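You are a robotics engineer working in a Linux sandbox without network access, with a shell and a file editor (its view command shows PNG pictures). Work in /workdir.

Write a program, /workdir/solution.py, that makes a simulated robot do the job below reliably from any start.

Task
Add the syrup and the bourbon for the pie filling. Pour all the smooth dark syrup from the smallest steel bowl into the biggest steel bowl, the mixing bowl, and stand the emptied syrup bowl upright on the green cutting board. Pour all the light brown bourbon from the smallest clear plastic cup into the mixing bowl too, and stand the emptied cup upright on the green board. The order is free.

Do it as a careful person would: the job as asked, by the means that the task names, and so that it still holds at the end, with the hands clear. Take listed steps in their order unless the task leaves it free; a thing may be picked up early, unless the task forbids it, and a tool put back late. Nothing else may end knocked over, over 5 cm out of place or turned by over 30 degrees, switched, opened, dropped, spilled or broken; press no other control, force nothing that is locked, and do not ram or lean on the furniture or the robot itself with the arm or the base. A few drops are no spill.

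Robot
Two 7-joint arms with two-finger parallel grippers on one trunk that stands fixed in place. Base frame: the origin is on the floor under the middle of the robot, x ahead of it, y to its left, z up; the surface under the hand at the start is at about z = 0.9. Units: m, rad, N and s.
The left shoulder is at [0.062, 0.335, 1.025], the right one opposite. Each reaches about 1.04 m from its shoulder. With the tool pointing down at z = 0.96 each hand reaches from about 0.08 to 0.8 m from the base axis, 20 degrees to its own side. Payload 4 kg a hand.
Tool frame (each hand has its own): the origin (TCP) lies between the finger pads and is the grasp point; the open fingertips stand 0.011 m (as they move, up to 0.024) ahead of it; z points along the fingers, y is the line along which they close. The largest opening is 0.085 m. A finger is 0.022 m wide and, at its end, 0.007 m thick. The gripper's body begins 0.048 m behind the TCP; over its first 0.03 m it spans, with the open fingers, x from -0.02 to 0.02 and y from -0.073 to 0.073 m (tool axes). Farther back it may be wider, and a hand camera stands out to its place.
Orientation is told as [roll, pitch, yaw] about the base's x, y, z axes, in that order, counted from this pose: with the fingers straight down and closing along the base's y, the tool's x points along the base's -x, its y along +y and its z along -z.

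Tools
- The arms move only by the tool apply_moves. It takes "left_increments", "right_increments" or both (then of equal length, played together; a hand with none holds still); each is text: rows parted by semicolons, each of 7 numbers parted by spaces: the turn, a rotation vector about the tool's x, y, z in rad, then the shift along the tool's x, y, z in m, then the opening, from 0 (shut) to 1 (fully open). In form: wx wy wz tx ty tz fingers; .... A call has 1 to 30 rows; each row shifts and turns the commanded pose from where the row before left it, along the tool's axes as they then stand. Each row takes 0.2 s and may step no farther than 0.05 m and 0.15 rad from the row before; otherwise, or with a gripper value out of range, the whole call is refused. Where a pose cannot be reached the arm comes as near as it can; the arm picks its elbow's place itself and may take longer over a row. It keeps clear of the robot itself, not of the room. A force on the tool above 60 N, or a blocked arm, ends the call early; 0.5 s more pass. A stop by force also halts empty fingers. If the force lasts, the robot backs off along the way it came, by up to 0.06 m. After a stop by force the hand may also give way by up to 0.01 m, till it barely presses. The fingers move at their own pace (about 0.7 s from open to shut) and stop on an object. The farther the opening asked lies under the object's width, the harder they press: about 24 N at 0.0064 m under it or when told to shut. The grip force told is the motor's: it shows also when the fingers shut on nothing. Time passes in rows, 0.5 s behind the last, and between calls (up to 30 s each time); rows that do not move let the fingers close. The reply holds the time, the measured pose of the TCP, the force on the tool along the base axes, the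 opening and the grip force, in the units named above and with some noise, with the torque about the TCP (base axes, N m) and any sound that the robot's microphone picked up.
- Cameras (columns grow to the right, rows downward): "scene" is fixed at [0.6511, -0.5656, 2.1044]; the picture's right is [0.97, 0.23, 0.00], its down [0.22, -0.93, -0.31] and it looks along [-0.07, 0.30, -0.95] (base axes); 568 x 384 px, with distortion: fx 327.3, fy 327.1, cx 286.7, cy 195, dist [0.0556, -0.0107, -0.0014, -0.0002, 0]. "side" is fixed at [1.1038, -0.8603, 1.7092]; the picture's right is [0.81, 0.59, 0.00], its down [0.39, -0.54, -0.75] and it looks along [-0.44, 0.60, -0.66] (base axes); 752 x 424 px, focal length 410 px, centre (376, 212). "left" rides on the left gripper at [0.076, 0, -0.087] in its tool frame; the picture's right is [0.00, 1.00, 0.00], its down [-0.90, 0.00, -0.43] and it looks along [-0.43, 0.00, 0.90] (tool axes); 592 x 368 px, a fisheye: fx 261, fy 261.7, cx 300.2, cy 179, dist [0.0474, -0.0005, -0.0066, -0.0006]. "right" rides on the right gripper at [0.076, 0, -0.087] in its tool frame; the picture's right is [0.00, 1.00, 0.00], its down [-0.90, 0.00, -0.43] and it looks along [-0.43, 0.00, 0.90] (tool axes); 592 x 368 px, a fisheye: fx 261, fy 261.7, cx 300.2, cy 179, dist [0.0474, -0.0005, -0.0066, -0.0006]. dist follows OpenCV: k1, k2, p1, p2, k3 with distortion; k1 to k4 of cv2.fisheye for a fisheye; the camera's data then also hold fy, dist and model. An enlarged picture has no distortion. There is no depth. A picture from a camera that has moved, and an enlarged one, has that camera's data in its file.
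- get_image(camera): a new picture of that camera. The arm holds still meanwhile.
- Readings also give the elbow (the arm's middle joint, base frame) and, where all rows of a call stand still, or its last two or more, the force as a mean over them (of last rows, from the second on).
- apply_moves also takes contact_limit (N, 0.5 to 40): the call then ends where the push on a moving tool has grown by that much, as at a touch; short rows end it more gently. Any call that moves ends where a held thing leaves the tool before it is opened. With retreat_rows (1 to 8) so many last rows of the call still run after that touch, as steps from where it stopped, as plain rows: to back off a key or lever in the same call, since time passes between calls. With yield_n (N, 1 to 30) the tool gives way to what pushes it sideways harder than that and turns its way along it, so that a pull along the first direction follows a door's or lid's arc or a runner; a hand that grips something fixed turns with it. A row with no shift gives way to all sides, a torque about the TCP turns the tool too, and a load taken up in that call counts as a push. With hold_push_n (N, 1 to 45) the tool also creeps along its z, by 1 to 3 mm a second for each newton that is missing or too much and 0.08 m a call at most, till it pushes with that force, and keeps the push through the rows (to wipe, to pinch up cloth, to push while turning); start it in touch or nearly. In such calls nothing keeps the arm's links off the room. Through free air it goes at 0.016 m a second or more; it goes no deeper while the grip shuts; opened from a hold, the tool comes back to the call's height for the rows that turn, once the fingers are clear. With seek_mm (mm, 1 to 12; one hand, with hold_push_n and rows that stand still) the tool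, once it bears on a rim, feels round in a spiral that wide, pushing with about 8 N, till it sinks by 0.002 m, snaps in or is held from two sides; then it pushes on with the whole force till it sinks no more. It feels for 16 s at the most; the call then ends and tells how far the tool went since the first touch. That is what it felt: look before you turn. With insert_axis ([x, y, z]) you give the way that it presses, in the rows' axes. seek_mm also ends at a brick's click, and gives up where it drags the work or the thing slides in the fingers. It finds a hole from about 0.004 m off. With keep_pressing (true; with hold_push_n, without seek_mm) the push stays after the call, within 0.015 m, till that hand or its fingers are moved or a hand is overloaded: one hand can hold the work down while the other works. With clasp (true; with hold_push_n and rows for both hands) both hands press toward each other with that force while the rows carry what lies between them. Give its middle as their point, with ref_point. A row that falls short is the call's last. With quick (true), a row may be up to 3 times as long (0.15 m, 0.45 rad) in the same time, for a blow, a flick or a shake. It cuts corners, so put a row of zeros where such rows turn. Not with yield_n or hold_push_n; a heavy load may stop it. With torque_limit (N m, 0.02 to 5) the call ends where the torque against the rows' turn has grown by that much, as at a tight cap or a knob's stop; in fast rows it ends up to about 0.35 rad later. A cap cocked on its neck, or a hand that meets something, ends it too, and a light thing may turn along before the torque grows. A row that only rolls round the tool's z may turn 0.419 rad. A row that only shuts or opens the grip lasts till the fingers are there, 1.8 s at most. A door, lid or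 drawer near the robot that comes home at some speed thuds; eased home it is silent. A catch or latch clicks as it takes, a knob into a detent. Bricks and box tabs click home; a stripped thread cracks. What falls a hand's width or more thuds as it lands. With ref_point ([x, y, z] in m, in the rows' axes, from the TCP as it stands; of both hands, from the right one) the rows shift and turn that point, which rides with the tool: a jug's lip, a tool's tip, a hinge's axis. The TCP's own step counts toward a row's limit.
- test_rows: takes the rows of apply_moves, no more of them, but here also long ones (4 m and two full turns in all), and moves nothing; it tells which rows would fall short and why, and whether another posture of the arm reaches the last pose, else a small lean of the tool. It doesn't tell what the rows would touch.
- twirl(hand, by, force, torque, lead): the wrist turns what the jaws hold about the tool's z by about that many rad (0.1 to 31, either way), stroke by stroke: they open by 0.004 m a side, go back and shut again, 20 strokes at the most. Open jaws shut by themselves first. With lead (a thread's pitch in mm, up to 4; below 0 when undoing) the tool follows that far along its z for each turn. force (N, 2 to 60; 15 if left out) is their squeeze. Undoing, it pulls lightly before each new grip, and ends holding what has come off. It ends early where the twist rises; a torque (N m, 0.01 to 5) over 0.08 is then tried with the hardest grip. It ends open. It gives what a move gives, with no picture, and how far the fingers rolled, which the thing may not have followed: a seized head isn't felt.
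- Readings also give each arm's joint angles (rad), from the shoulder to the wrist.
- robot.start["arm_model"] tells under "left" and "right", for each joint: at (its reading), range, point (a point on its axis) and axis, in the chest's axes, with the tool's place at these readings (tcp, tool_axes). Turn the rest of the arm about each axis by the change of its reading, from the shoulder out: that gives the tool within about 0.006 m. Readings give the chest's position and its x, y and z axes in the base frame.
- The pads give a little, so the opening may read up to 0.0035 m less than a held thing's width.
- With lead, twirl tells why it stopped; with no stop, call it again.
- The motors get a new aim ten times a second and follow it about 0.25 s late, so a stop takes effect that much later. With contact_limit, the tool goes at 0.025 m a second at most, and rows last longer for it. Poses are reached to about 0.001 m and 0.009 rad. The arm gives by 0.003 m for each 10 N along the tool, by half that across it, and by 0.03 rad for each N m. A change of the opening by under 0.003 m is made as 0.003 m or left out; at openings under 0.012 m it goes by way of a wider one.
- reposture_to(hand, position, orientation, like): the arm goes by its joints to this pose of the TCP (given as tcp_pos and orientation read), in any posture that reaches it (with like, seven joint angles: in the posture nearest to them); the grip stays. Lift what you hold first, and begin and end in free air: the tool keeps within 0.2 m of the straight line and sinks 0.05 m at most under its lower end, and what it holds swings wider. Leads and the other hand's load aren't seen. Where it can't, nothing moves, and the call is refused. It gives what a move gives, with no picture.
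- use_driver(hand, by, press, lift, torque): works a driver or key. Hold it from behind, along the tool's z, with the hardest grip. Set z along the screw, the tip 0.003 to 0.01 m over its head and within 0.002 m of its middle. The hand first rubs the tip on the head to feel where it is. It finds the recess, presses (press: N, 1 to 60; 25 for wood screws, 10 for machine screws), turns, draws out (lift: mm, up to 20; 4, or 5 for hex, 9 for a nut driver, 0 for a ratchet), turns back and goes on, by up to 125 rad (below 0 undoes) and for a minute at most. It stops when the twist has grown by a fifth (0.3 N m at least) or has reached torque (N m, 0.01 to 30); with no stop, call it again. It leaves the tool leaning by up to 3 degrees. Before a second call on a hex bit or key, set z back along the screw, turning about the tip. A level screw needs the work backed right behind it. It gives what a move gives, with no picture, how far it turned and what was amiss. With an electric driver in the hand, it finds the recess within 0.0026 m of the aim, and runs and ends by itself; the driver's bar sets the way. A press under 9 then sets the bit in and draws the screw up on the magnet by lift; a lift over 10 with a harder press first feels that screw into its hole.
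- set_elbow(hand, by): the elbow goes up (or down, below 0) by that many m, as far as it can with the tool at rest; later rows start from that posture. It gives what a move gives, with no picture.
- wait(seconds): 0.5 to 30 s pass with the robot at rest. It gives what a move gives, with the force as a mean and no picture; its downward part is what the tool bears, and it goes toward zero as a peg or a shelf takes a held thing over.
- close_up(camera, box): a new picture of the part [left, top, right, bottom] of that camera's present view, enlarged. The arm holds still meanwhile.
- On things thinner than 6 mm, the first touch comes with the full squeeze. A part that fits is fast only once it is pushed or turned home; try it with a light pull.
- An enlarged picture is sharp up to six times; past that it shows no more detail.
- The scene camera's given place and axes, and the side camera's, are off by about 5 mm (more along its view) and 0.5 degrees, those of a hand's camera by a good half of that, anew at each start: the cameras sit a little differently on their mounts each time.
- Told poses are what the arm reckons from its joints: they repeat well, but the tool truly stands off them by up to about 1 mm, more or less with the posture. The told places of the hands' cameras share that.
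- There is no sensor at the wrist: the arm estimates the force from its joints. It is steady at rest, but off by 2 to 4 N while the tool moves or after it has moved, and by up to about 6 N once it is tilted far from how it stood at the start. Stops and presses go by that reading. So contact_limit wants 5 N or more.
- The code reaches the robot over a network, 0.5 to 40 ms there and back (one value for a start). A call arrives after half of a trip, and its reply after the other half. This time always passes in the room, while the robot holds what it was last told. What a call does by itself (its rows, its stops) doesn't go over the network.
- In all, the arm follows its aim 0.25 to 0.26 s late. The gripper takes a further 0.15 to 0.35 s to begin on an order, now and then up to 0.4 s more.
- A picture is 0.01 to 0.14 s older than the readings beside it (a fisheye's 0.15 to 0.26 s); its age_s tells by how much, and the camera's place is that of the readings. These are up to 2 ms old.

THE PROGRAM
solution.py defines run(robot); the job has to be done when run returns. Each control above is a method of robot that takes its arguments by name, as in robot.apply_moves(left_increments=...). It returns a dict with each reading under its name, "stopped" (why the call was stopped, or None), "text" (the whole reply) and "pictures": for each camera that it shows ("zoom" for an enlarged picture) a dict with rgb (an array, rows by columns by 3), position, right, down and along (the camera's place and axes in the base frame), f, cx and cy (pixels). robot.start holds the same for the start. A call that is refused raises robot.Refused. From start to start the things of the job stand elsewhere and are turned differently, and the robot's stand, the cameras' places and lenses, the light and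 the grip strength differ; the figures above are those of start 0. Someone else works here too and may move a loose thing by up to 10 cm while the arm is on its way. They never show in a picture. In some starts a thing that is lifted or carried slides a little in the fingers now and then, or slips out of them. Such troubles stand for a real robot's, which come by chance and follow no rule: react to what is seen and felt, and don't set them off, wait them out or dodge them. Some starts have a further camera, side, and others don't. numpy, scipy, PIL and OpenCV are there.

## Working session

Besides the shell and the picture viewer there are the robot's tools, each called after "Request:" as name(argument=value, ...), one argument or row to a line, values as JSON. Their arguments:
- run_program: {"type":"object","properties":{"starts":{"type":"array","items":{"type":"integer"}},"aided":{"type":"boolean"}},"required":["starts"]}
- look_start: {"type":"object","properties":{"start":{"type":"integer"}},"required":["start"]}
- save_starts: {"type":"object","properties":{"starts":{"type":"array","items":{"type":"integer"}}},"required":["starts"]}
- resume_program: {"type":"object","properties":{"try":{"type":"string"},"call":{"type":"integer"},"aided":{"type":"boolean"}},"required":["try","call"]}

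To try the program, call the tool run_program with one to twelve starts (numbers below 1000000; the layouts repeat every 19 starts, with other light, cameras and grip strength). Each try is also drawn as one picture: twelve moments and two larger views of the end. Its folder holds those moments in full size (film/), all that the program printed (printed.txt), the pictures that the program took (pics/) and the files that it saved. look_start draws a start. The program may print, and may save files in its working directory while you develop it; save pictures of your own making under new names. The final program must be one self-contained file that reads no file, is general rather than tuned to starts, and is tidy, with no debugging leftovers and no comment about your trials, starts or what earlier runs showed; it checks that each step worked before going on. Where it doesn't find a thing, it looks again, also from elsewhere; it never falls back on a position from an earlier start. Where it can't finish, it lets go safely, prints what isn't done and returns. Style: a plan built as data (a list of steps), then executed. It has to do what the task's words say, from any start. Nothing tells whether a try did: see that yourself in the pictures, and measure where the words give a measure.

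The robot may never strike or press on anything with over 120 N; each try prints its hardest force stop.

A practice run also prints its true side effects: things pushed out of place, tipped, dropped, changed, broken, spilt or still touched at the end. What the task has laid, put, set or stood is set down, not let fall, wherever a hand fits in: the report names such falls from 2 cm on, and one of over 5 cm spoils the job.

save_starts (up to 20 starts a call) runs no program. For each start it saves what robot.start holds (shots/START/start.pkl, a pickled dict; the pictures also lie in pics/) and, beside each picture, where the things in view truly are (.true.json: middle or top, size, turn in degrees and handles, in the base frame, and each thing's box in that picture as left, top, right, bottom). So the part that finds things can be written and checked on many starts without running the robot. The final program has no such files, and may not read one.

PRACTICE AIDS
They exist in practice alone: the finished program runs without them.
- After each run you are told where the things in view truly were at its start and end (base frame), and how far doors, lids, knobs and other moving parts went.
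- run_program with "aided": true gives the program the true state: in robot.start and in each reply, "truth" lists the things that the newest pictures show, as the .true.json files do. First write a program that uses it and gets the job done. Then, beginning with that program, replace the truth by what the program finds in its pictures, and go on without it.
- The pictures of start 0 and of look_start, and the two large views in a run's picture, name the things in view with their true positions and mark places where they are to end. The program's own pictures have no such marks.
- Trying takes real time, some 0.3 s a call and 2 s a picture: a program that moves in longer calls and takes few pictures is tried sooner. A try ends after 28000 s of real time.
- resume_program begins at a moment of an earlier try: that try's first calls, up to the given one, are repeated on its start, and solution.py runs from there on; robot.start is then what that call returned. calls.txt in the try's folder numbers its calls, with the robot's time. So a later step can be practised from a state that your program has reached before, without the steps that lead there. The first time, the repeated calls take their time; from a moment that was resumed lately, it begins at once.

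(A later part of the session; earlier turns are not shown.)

```bash
cd /workdir; cat > dev/ends.py <<'E'
import sys,glob,cv2,numpy as np
rows=[]
for d in sys.argv[2:]:
    z=sorted(glob.glob(d+'/pics/*_zoom.png'))
    ims=[cv2.resize(cv2.imread(z[i]),(200,200)) for i in (-3,-1)]
    t=np.vstack(ims); cv2.putText(t,d.split('start')[-1],(3,16),0,0.6,(0,255,255),2); rows.append(t)
while len(rows)%5: rows.append(np.zeros_like(rows[0]))
cv2.imwrite(sys.argv[1],np.vstack([np.hstack(rows[i:i+5]) for i in range(0,len(rows),5)]))
E
python dev/ends.py /tmp/ends24.png runs/024_start*; cat dev/wrap.py | head -60; ls runs/023*; tail -20 $(ls -d runs/023* | head -1)/log.txt | cut -c1-400
```

```text
# ======== practice logging (not part of the program)
import sys as _sys, time as _time, pickle as _pickle
_N = {"syrup bowl": "syrup bowl", "bourbon cup": "portion cup", "mixing bowl": "mixing bowl"}
_log = open("log.txt", "w", buffering=1)
_S = {"truth": {}, "pic": 0, "t": 0, "n": 0}
def L(*a): print("%6.1f" % _S["t"], *a, file=_log)
def mm(v): return np.round(np.asarray(v) * 1e3, 1).tolist()
class _Proxy:
    def __init__(s, r):
        s._r = r; s.start = r.start; s.Refused = r.Refused; s._take(r.start)
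    def _take(s, rep):
        _S["t"] = rep.get("t", _S["t"])
        for t in rep.get("truth", []):
            old = _S["truth"].get(t["name"])
            if old and "centre" in t and t["name"] != "egg yolk" and t["name"] != _S.get("holding") and np.linalg.norm(np.subtract(t["centre"], old["centre"])) > 0.0025:
                L("  TRUTH moved", t["name"], old["centre"], "->", t["centre"], t.get("tilt"))
            _S["truth"][t["name"]] = t
    def __getattr__(s, n):
        def call(**k):
            _S["n"] += 1
            t0 = _time.time()
            try: rep = getattr(s._r, n)(**k); c = _S.setdefault("times", {}).setdefault(n, [0, 0]); c[0] += 1; c[1] = round(c[1] + _time.time() - t0, 1)
            except s.Refused as e:
                L("  REFUSED", n, e); raise
            s._take(rep)
            extra = [(a, b) for a, b in rep.items() if a not in ("text", "truth", "pictures", "stopped", "taken", "t") and not a.startswith(("left_", "right_", "chest")) and "allow a turn" not in a and n != "close_up"]
            extra = [e for e in extra if not e[0].startswith("stopped")]
            if rep.get("stopped") or extra: L("  call", _S["n"], n, str(rep.get("stopped")).replace("the force on the tool changed by as much as was asked; the commanded pose now lies on the row's line, as far along as the tool got", "touch")[:200], str(extra)[:250])
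            for p in rep.get("pictures", {}).values(): p["n"] = _S["n"]
            return rep
        return call
def _true(v):
    t = _S["truth"].get(_N[v.name]); return t
def _wrap(obj, name, after):
    f = getattr(obj, name)
    def g(*a, **k):
        r = f(*a, **k); after(r, *a, **k); return r
    setattr(obj, name, g)
def _save(kind, **k):
    k["picture"] = dict(k["picture"], rgb=cv2.imencode(".png", k["picture"]["rgb"])[1], open=cv2.imencode(".png", k["picture"]["open"])[1])
    _pickle.dump(k, open("d_%03d_%s.pkl" % (_S["n"], kind), "wb"))
def _measure(r, self, camera, vessel, guess, span):
    t = _true(vessel); e = mm(r[1][:2] - t["centre"][:2]) if t else np.round(r[1], 3)
    L("measure", _S["n"], camera, vessel.name, "span %.0f" % (span * 1e3), "score %.2f" % r[0], "err", e, "brown %.2f" % r[2])
    _save("measure", picture=_S["last"], camera=camera, vessel=vessel.name, guess=guess, span=span, true=t, found=r[1])
_wrap(Kitchen, "measure", _measure)
_sif = seat_in_fingers
def seat_in_fingers(picture, vessel, tool, held):
    s, seat = _sif(picture, vessel, tool, held); t = _true(vessel); h = _S["cook"].hold
    frame, f = tool @ held, tool @ seat
    c = lambda F: F[:3, 3] - F[:3, 2] * (vessel.height - 0.001) / 2
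    b = _S["cook"].body
    L("held", _S["n"], vessel.name, "score %.2f" % s, "w", (b.width(h.hand), b.squeeze(h.hand)) if h else None, "lean exp %.0f est %.0f" % (np.degrees(lean_of(frame)), np.degrees(lean_of(f))),
      *(("true", t["tilt"], "exp-true", mm(c(frame) - t["centre"]), "est-true", mm(c(f) - t["centre"])) if t else ("est-exp", mm(c(f) - c(frame)))), "brown %.2f" % brown_share(picture, vessel, f),
      "gap %.0f mm %.0f deg" % tuple(np.array(gap_between(np.linalg.inv(held), np.linalg.inv(seat))) * [1e3, 57.3]))
    _save("held", picture=picture, vessel=vessel.name, frame=frame, found=f, true=t, tool=tool)
    return s, seat
def _way(kind):
runs/023_start43:
calls.txt
d_002_measure.pkl
d_003_measure.pkl
d_004_measure.pkl
d_009_board.pkl
d_009_boardpic.pkl
d_011_measure.pkl
d_013_measure.pkl
d_015_measure.pkl
d_017_board.pkl
d_017_boardpic.pkl
d_023_measure.pkl
d_027_measure.pkl
d_029_measure.pkl
d_030_measure.pkl
d_032_measure.pkl
d_034_board.pkl
d_034_boardpic.pkl
d_040_measure.pkl
d_042_measure.pkl
d_045_measure.pkl
d_050_held.pkl
d_051_measure.pkl
d_054_held.pkl
d_055_measure.pkl
d_056_measure.pkl
d_057_measure.pkl
d_060_measure.pkl
d_064_held.pkl
d_065_measure.pkl
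d_069_held.pkl
d_071_held.pkl
d_072_measure.pkl
d_073_board.pkl
d_073_boardpic.pkl
d_075_measure.pkl
d_076_board.pkl
d_076_boardpic.pkl
d_078_held.pkl
d_084_measure.pkl
d_088_measure.pkl
d_090_measure.pkl
d_092_measure.pkl
d_094_board.pkl
d_094_boardpic.pkl
d_100_measure.pkl
d_104_measure.pkl
d_106_measure.pkl
d_108_measure.pkl
d_109_measure.pkl
d_111_board.pkl
d_111_boardpic.pkl
d_117_measure.pkl
d_119_measure.pkl
d_122_measure.pkl
d_127_held.pkl
d_128_measure.pkl
d_131_held.pkl
d_132_measure.pkl
d_134_held.pkl
d_135_measure.pkl
d_139_held.pkl
d_141_held.pkl
d_142_measure.pkl
d_143_board.pkl
d_143_boardpic.pkl
d_145_measure.pkl
d_146_board.pkl
d_146_boardpic.pkl
d_148_held.pkl
d_154_measure.pkl
d_158_board.pkl
d_158_boardpic.pkl
d_159_measure.pkl
d_161_board.pkl
d_161_boardpic.pkl
d_162_measure.pkl
film
film.png
log.txt
pics
plays.pkl
printed.txt
solution.py

runs/023_start50:
calls.txt
d_002_measure.pkl
d_003_measure.pkl
d_004_measure.pkl
d_009_board.pkl
d_009_boardpic.pkl
d_011_measure.pkl
d_013_measure.pkl
d_015_measure.pkl
d_017_board.pkl
d_017_boardpic.pkl
d_023_measure.pkl
d_027_measure.pkl
d_029_measure.pkl
d_030_measure.pkl
d_032_measure.pkl
d_034_board.pkl
d_034_boardpic.pkl
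d_040_measure.pkl
d_042_measure.pkl
d_045_measure.pkl
d_050_held.pkl
d_051_measure.pkl
d_053_held.pkl
d_054_measure.pkl
d_056_held.pkl
d_057_measure.pkl
d_061_held.pkl
d_063_held.pkl
d_064_measure.pkl
d_065_board.pkl
d_065_boardpic.pkl
d_067_measure.pkl
d_068_board.pkl
d_068_boardpic.pkl
d_070_held.pkl
d_076_measure.pkl
d_080_measure.pkl
d_082_measure.pkl
d_084_measure.pkl
d_086_board.pkl
d_086_boardpic.pkl
d_092_measure.pkl
d_096_measure.pkl
d_098_measure.pkl
d_100_measure.pkl
d_101_measure.pkl
d_103_board.pkl
d_103_boardpic.pkl
d_109_measure.pkl
d_111_measure.pkl
d_114_measure.pkl
d_119_held.pkl
d_120_measure.pkl
d_122_held.pkl
d_123_measure.pkl
d_125_held.pkl
d_126_measure.pkl
d_130_held.pkl
d_132_held.pkl
d_133_measure.pkl
d_134_board.pkl
d_134_boardpic.pkl
d_136_measure.pkl
d_137_board.pkl
d_137_boardpic.pkl
d_139_held.pkl
d_145_measure.pkl
d_149_board.pkl
d_149_boardpic.pkl
d_150_measure.pkl
d_152_board.pkl
d_152_boardpic.pkl
d_153_measure.pkl
film
film.png
log.txt
pics
plays.pkl
printed.txt
solution.py

runs/023_start54:
calls.txt
d_002_measure.pkl
d_003_measure.pkl
d_004_measure.pkl
d_009_board.pkl
d_009_boardpic.pkl
d_011_measure.pkl
d_013_measure.pkl
d_015_measure.pkl
d_017_board.pkl
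d_017_boardpic.pkl
d_023_measure.pkl
d_025_measure.pkl
d_028_measure.pkl
d_033_held.pkl
d_034_measure.pkl
d_037_held.pkl
d_038_measure.pkl
d_040_held.pkl
d_041_measure.pkl
d_045_held.pkl
d_047_held.pkl
d_048_measure.pkl
d_049_board.pkl
d_049_boardpic.pkl
d_051_measure.pkl
d_052_board.pkl
d_052_boardpic.pkl
d_054_held.pkl
d_060_measure.pkl
d_064_measure.pkl
d_066_measure.pkl
d_068_measure.pkl
d_070_board.pkl
d_070_boardpic.pkl
d_076_measure.pkl
d_080_measure.pkl
d_082_measure.pkl
d_084_measure.pkl
d_085_measure.pkl
d_087_board.pkl
d_087_boardpic.pkl
d_093_measure.pkl
d_095_measure.pkl
d_098_measure.pkl
d_103_held.pkl
d_104_measure.pkl
d_106_held.pkl
d_107_measure.pkl
d_109_held.pkl
d_110_measure.pkl
d_116_held.pkl
d_118_held.pkl
d_119_measure.pkl
d_120_board.pkl
d_120_boardpic.pkl
d_122_measure.pkl
d_123_board.pkl
d_123_boardpic.pkl
d_125_held.pkl
d_131_measure.pkl
d_135_board.pkl
d_135_boardpic.pkl
d_136_measure.pkl
d_138_board.pkl
d_138_boardpic.pkl
d_139_measure.pkl
film
film.png
log.txt
pics
plays.pkl
printed.txt
solution.py

runs/023_start61:
calls.txt
d_002_measure.pkl
d_003_measure.pkl
d_004_measure.pkl
d_009_board.pkl
d_009_boardpic.pkl
d_011_measure.pkl
d_013_measure.pkl
d_015_measure.pkl
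d_017_board.pkl
d_017_boardpic.pkl
d_023_measure.pkl
d_027_measure.pkl
d_029_measure.pkl
d_030_measure.pkl
d_032_measure.pkl
d_034_board.pkl
d_034_boardpic.pkl
d_040_measure.pkl
d_042_measure.pkl
d_045_measure.pkl
d_050_held.pkl
d_051_measure.pkl
d_054_held.pkl
d_055_measure.pkl
d_057_held.pkl
d_058_measure.pkl
d_062_held.pkl
d_064_held.pkl
d_065_measure.pkl
d_066_board.pkl
d_066_boardpic.pkl
d_068_measure.pkl
d_069_board.pkl
d_069_boardpic.pkl
d_071_measure.pkl
d_072_board.pkl
d_072_boardpic.pkl
d_074_held.pkl
d_080_measure.pkl
d_084_measure.pkl
d_086_measure.pkl
d_088_measure.pkl
d_090_board.pkl
d_090_boardpic.pkl
d_096_measure.pkl
d_100_measure.pkl
d_102_measure.pkl
d_104_measure.pkl
d_105_measure.pkl
d_107_board.pkl
d_107_boardpic.pkl
d_113_measure.pkl
d_115_measure.pkl
d_118_measure.pkl
d_123_held.pkl
d_124_measure.pkl
d_126_held.pkl
d_127_measure.pkl
d_129_held.pkl
d_130_measure.pkl
d_134_held.pkl
d_136_held.pkl
d_137_measure.pkl
d_138_board.pkl
d_138_boardpic.pkl
d_140_measure.pkl
d_141_board.pkl
d_141_boardpic.pkl
d_143_held.pkl
d_149_measure.pkl
d_153_board.pkl
d_153_boardpic.pkl
d_154_measure.pkl
d_156_board.pkl
d_156_boardpic.pkl
d_157_measure.pkl
film
film.png
log.txt
pics
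plays.pkl
printed.txt
solution.py
 220.0 way pour cost 3.0 q [-0.71, 0.71, -0.92, 1.24, -0.25, 1.43, 1.62] 25.0 120.0
 222.0 held 134 bourbon cup score 0.60 w (0.0667, 8.6) lean exp 0 est 7 true 0 exp-true [-1.4, 2.4, -0.5] est-true [-1.4, 6.1, -6.2] brown 0.50 gap 6 mm 8 deg
 222.0 measure 135 scene mixing bowl span 110 score 0.76 err [-3.2, -5.2] brown 0.18
 237.9 held 139 bourbon cup score 0.33 w (0.0667, 9.1) lean exp 112 est 109 true 112 exp-true [1.2, -0.2, -1.5] est-true [1.0, 1.4, -2.6] brown 0.00 gap 2 mm 3 deg
 244.2 held 141 bourbon cup score 0.57 w (0.0667, 9.0) lean exp 0 est 5 true 0 exp-true [-1.4, 2.2, 0.1] est-true [-0.9, 1.3, 0.4] brown 0.08 gap 0 mm 5 deg
 244.2 measure 142 scene mixing bowl span 110 score 0.75 err [-3.1, -5.0] brown 0.22
 244.2 board 143 slim 20708 bulky 12514 corners [[0.214, -0.067], [0.237, -0.684], [0.713, -0.666], [0.691, -0.05]]
 244.2 way stand cost 14.0 q [-1.34, 0.58, -0.96, 1.18, -0.29, 1.81, 1.79] [ 0.433 -0.389  0.949] [ 0.11  0.7  -0.71]
 248.4 measure 145 scene mixing bowl span 110 score 0.74 err [-3.0, -2.2] brown 0.26
 248.4 board 146 slim 20145 bulky 12213 corners [[0.214, -0.067], [0.237, -0.684], [0.713, -0.666], [0.691, -0.05]]
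 251.7 held 148 bourbon cup score 0.47 w (0.0667, 8.3) lean exp 0 est 6 true 0 exp-true [-0.4, 3.1, -0.6] est-true [-0.2, 2.1, -0.4] brown 0.00 gap 1 mm 6 deg
 256.6   call 150 apply_moves stopped in row 15 (right hand): touch []
 259.0 fingers 152 right 1.0 w 0.085 force 0.0 tcp [0.4337, -0.3899, 0.9489] [('portion cup', [0.433, -0.395, 0.938], 0)]
 261.5 measure 154 right bourbon cup span 25 score 0.68 err [-0.3, 0.3] brown 0.00
 271.8 board 158 slim 19525 bulky 9830 corners [[0.214, -0.067], [0.237, -0.684], [0.713, -0.666], [0.691, -0.05]]
 271.8 measure 159 scene syrup bowl span 25 score 0.80 err [-4.7, -2.9] brown 0.01
 271.8 board 161 slim 19567 bulky 9817 corners [[0.214, -0.067], [0.237, -0.684], [0.713, -0.666], [0.691, -0.05]]
 271.8 measure 162 scene bourbon cup span 25 score 0.64 err [-2.9, -4.3] brown 0.00
 271.8 PRINT The job is done.
 271.8 end; real 729 s, cpu 42 s {'get_image': [28, 29.8], 'close_up': [65, 106.3], 'apply_moves': [47, 415.3], 'reposture_to': [10, 94.0], 'wait': [12, 41.3]}
```

View /tmp/ends24.png

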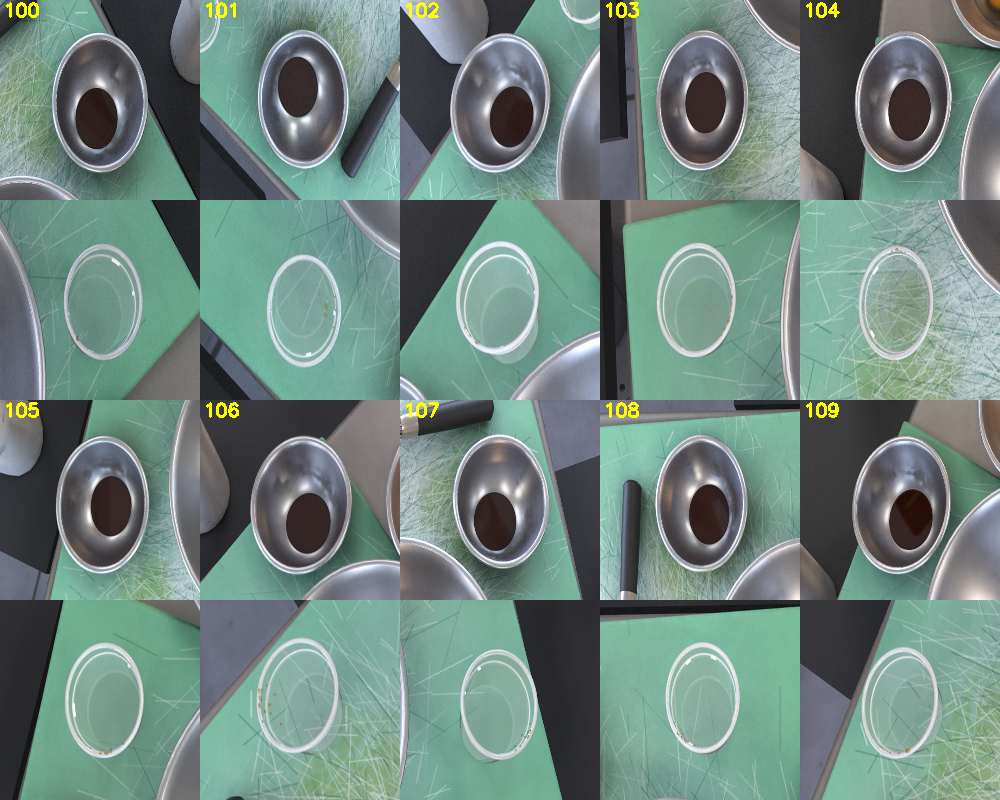

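```bash
cd /workdir; sed -n 28,62p runs/024_start100/calls.txt | cut -c1-80; ls runs/024_start100/pics | grep png | tr '\n' ' '; ls runs | sed 's/_start.*//' | uniq -c | tr '\n' ' '; grep -l -i "film\|cling" dev/*.py dev/*.md *.md 2>/dev/null; ls . dev; for d in runs/00[1-6]*; do echo $d; head -c 600 $d/printed.txt; done
```

```text
28 42.4 s close_up
29 43.8 s apply_moves
30 44.8 s wait
31 47.1 s apply_moves
32 52.6 s apply_moves
33 52.7 s close_up
34 52.8 s close_up
35 59.4 s apply_moves
36 62.3 s apply_moves
37 62.4 s close_up
38 62.5 s close_up
39 69.0 s apply_moves
40 73.5 s apply_moves
41 78.0 s wait
42 78.1 s close_up
43 84.3 s apply_moves
44 84.3 s close_up
45 84.4 s close_up
46 84.5 s close_up
47 90.3 s apply_moves
48 90.3 s close_up
49 90.4 s close_up
50 93.6 s apply_moves
51 93.6 s close_up
52 94.8 s apply_moves
53 98.1 s apply_moves
54 99.4 s apply_moves
55 100.4 s wait
56 102.9 s apply_moves
57 102.9 s close_up
58 105.1 s apply_moves
59 111.7 s reposture_to
60 111.7 s get_image
61 111.8 s close_up
62 111.9 s get_image
000_left.png 000_right.png 000_scene.png 000_side.png 001_scene.png 002_zoom.png 003_zoom.png 004_zoom.png 005_zoom.png 010_scene.png 011_zoom.png 012_scene.png 013_zoom.png 014_scene.png 015_zoom.png 016_scene.png 017_zoom.png 018_scene.png 019_zoom.png 020_scene.png 025_scene.png 026_zoom.png 028_zoom.png 032_zoom.png 038_zoom.png 039_zoom.png 043_zoom.png 044_zoom.png 050_zoom.png 053_zoom.png 054_zoom.png 055_zoom.png 058_zoom.png 059_zoom.png 061_zoom.png 068_zoom.png 073_scene.png 074_zoom.png 075_scene.png 076_zoom.png 077_scene.png 078_zoom.png 079_scene.png 080_zoom.png 081_scene.png 086_scene.png 087_zoom.png 089_zoom.png 093_zoom.png 099_zoom.png 100_zoom.png 104_zoom.png 105_zoom.png 110_zoom.png 113_zoom.png 114_zoom.png 115_zoom.png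 119_zoom.png 120_zoom.png 122_zoom.png 129_zoom.png 132_scene.png 133_zoom.png 134_zoom.png 135_scene.png 136_zoom.png 137_zoom.png       1 002       1 003       1 004       1 005       1 006       6 007       1 008       1 009      12 010       1 011       1 012       1 013       1 014       1 015       1 016       1 017       6 018      12 019      10 021      10 022       4 023      10 024 dev/core.py
dev/p1_geometry.py
dev/p5_job.py
.:
dev
dev_bak1
dev_bak2
dev_bak3
pics
runs
shots
solution.py
start0

dev:
__pycache__
a.txt
ana1.py
b.txt
build.sh
core.py
ends.py
grid.py
kin.py
m0.png
m1.png
m2.png
m3.png
mont.py
null.py
p1_geometry.py
p2_vision.py
p3_planning.py
p4_body.py
p5_job.py
prof.py
ring0.py
ring1.py
show.py
t_50.py
t_board.py
t_board2.py
t_drift.py
t_elb.py
t_fill.py
t_fing.py
t_fing2.py
t_fing3.py
t_held.py
t_mask.py
t_mix.py
t_moved.py
t_p3.py
t_plan.py
t_res.py
t_round.py
t_slide.py
t_why.py
t_why3.py
v.png
wrap.py
wrap2.py
runs/002_start0
/workdir/runs/002_start0 3.13.15 (main, Aug  5 2026, 12:25:43) [GCC 15.3.0] ['.link', 'solution.py', 'printed.txt', 'pics'] True
['Refused', 'start']
dict_keys(['stopped', 'text', 't', 'left_tcp_pos', 'left_orientation', 'left_ft_force', 'left_moment', 'left_grip_width', 'left_grip_force', 'left_joint angles', 'left_elbow', 'right_tcp_pos', 'right_orientation', 'right_ft_force', 'right_moment', 'right_grip_width', 'right_grip_force', 'right_joint angles', 'right_elbow', 'chest position', 'chest axes', 'truth', 'pictures', 'arm_model'])
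[{'name': 'syrup bowl', 'centre': [0.793, 0.238, 0.924], 'runs/003_start0
like [ 0.27  0.11  0.    1.87  0.59  0.37 -0.74]
repost t 10.2 err mm [-0.5  0.   0.2] mrad [ 3.  2. -2.] q [ 0.28  0.11  0.01  1.86  0.59  0.38 -0.73] F [-1.1, 2.6, -1.6] M [-0.16, -0.07, -0.07] w 0.0853 0.1  []
   fk err [ 0.3  0.1 -0.3]
mv t 13.0 err mm [0.4 0.  1.6] mrad [-5.  1.  1.] q [ 0.96  0.81  0.95  1.58  0.81 -0.06 -1.5 ] F [-0.1, 5.0, -0.9] M [-0.31, 0.14, -0.53] w 0.0853 0.1  []
like [-0.68  0.68 -0.21  1.41 -1.29  1.25 -1.11]
repost t 20.4 err mm [-0.6  0.  -0.2] mrad [-2. -2. -2.] q [-0.69  0.69 -0.22  1.41 -1.29  1.25 -1.11] F [1.6, 2.8, -0.6] M [-0.16, 0.12, -0.24] w 0.0853 0runs/004_start0
park t 3.5 err mm [19.7 90.4 11.9] mrad [ 3. -2.  0.] q [ 1.25 -0.61  0.98  1.38  0.56  2.05  3.06] F [0.0, -0.5, 0.1] M [0.17, -0.03, 0.02] w 0.0853 0.0  [('right hand out of reach, approached as far as the arm can', 'row 11 (row 11: joint 6, 7 at its end (1 is at the shoulder); short by 0.017 m and 0.0 rad)')]
like [0.28 0.34 0.03 1.64 0.22 0.4  0.23]
repost t 10.9 err mm [-0.4 -0.1  0.1] mrad [-1.  0.  2.] q [0.29 0.34 0.04 1.64 0.22 0.4  0.23] F [-1.7, 2.0, -0.9] M [-0.14, -0.1, -0.09] w 0.0853 0.0  []
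   fk err [ 0.8  0.6 -0.2]
pre t 12.3 err mm [ 0.4 -0.3  0.2] mrad [ 1.  1. -7.] q [0.31runs/005_start0
dict_keys(['stopped', 'text', 't', 'left_tcp_pos', 'left_orientation', 'left_ft_force', 'left_mean force', 'left_moment', 'left_grip_width', 'left_grip_force', 'left_joint angles', 'left_elbow', 'right_tcp_pos', 'right_orientation', 'right_ft_force', 'right_mean force', 'right_moment', 'right_grip_width', 'right_grip_force', 'right_joint angles', 'right_elbow', 'chest position', 'chest axes', 'truth', 'pictures', 'arm_model'])
elbow t 49.6  q [ 0.4   0.88 -0.08  1.39 -1.87  1.45  1.13] F [7.8, 5.7, -0.9] M [-0.11, -0.06, -0.73] w 0.0057 22.7  [('left hand out of reach, approached as far as theruns/006_start0
```

```bash
cd /workdir; cp solution.py /tmp/solution_final.py; python - <<'E'
import cv2,numpy as np
d='runs/024_start100/pics/'
ims=[cv2.resize(cv2.imread(d+n+'_zoom.png'),(420,300)) for n in ('043','050','053','068')]
cv2.imwrite('/tmp/a.png',np.vstack([np.hstack(ims[:2]),np.hstack(ims[2:])]))
E
cut -c1-260 runs/005_start0/printed.txt | head -30; cut -c1-260 runs/006_start0/printed.txt | head; grep -n "tilt\|wait" runs/004_start0/solution.py runs/005_start0/solution.py | head -30; grep -h "apply_moves" -A0 runs/024_start100/calls.txt | head -2
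```

```text
dict_keys(['stopped', 'text', 't', 'left_tcp_pos', 'left_orientation', 'left_ft_force', 'left_mean force', 'left_moment', 'left_grip_width', 'left_grip_force', 'left_joint angles', 'left_elbow', 'right_tcp_pos', 'right_orientation', 'right_ft_force', 'right_me
elbow t 49.6  q [ 0.4   0.88 -0.08  1.39 -1.87  1.45  1.13] F [7.8, 5.7, -0.9] M [-0.11, -0.06, -0.73] w 0.0057 22.7  [('left hand out of reach, approached as far as the arm can', 'row 1')]
[0.3611, 0.2071, 1.292]
tilt112 t 50.9 err mm [0.7 0.7 0.5] mrad [-6. -1. -2.] q [ 0.37  0.92 -0.13  1.38 -1.92  1.49  1.09] F [6.3, 4.9, -1.2] M [-0.4, -0.09, -0.66] w 0.0057 21.7  []
{'name': 'syrup bowl', 'centre': [0.516, -0.258, 1.124], 'size': [0.125, 0.125, 0.049], 'yaw': 36.0, 'tilt': 109, 'foot_top_z': [1.057, 1.191]} [0.374, 0.2139, 1.279]
tilt120 t 55.8 err mm [0.7 0.9 0.2] mrad [ 7. -0.  1.] q [ 0.34  0.95 -0.17  1.39 -1.97  1.52  1.03] F [6.7, 4.1, -1.5] M [-0.26, -0.25, -0.84] w 0.0057 22.7  []
{'name': 'syrup bowl', 'centre': [0.523, -0.253, 1.138], 'size': [0.125, 0.125, 0.049], 'yaw': 34.0, 'tilt': 117, 'foot_top_z': [1.07, 1.206]} [0.383, 0.2189, 1.2699]
tilt130 t 60.6 err mm [0.3 0.7 0.1] mrad [ 1. -6. -1.] q [ 0.32  1.   -0.24  1.4  -2.05  1.56  0.99] F [7.9, 4.3, -0.8] M [-0.13, -0.3, -0.83] w 0.0057 22.6  []
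{'name': 'syrup bowl', 'centre': [0.533, -0.245, 1.154], 'size': [0.125, 0.125, 0.049], 'yaw': 35.0, 'tilt': 126, 'foot_top_z': [1.089, 1.22]} [0.397, 0.2251, 1.254]
tilt140 t 65.4 err mm [0.1 1.6 3.7] mrad [-2. -8.  3.] q [ 0.3   1.03 -0.31  1.43 -2.14  1.58  0.95] F [7.0, 5.0, -1.9] M [-0.15, -0.4, -0.87] w 0.0057 22.4  []
{'name': 'syrup bowl', 'centre': [0.542, -0.238, 1.172], 'size': [0.125, 0.125, 0.049], 'yaw': 36.0, 'tilt': 136, 'foot_top_z': [1.111, 1.234]} [0.4059, 0.2289, 1.2421]
back t 75.5 err mm [-1.8 -0.3 -2.4] mrad [ 4.  6. -1.] q [ 1.49  0.52  0.6   1.34 -0.42  0.61  0.72] F [0.8, 5.1, -0.9] M [-0.55, 0.4, -0.3] w 0.0057 22.0  []
runs/004_start0/solution.py:18:    b.grip(h,0); b.s=robot.wait(seconds=0.5); show('shut')
runs/004_start0/solution.py:24:        return tilted(lip,psi,al,D(phi),0.065)@G
runs/004_start0/solution.py:28:        b.go(h,[P(x) for x in np.linspace(last,phi,11)[1:]],'tilt%d'%phi); last=phi; show('tilt')
runs/004_start0/solution.py:30:        b.s=robot.wait(seconds=3); show('wait')
runs/005_start0/solution.py:9:        return tilted(lip,psi,al,D(phi),0.065)@G
runs/005_start0/solution.py:13:        b.go(h,[P(x) for x in np.linspace(last,phi,5)[1:]],'tilt%d'%phi); last=phi
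runs/005_start0/solution.py:14:        b.s=robot.wait(seconds=3); r=robot.close_up(camera=h,box=[80,100,330,350]); print(b.truth('syrup bowl',r),b.s['left_elbow'])
runs/005_start0/solution.py:15:    b.go(h,[P(x) for x in np.linspace(140,0,31)[1:]],'back'); b.s=robot.wait(seconds=3)
20 32.8 s apply_moves
--
```

View /tmp/a.png

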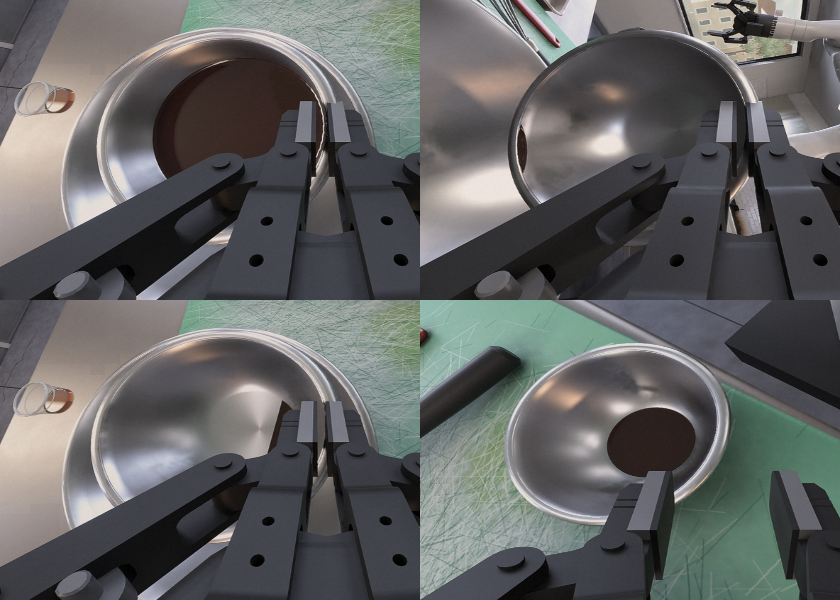

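```bash
cd /workdir; ls runs/005_start0/pics | grep png; python - <<'E'
import cv2,numpy as np,glob
f=sorted(glob.glob('runs/005_start0/pics/*_zoom.png'))
ims=[cv2.resize(cv2.imread(n),(330,300)) for n in f][:6]
while len(ims)<6: ims.append(np.zeros_like(ims[0]))
cv2.imwrite('/tmp/a.png',np.vstack([np.hstack(ims[:3]),np.hstack(ims[3:])]))
E
```

```text
050_zoom.png
054_zoom.png
058_zoom.png
061_zoom.png
065_zoom.png
066_zoom.png
```

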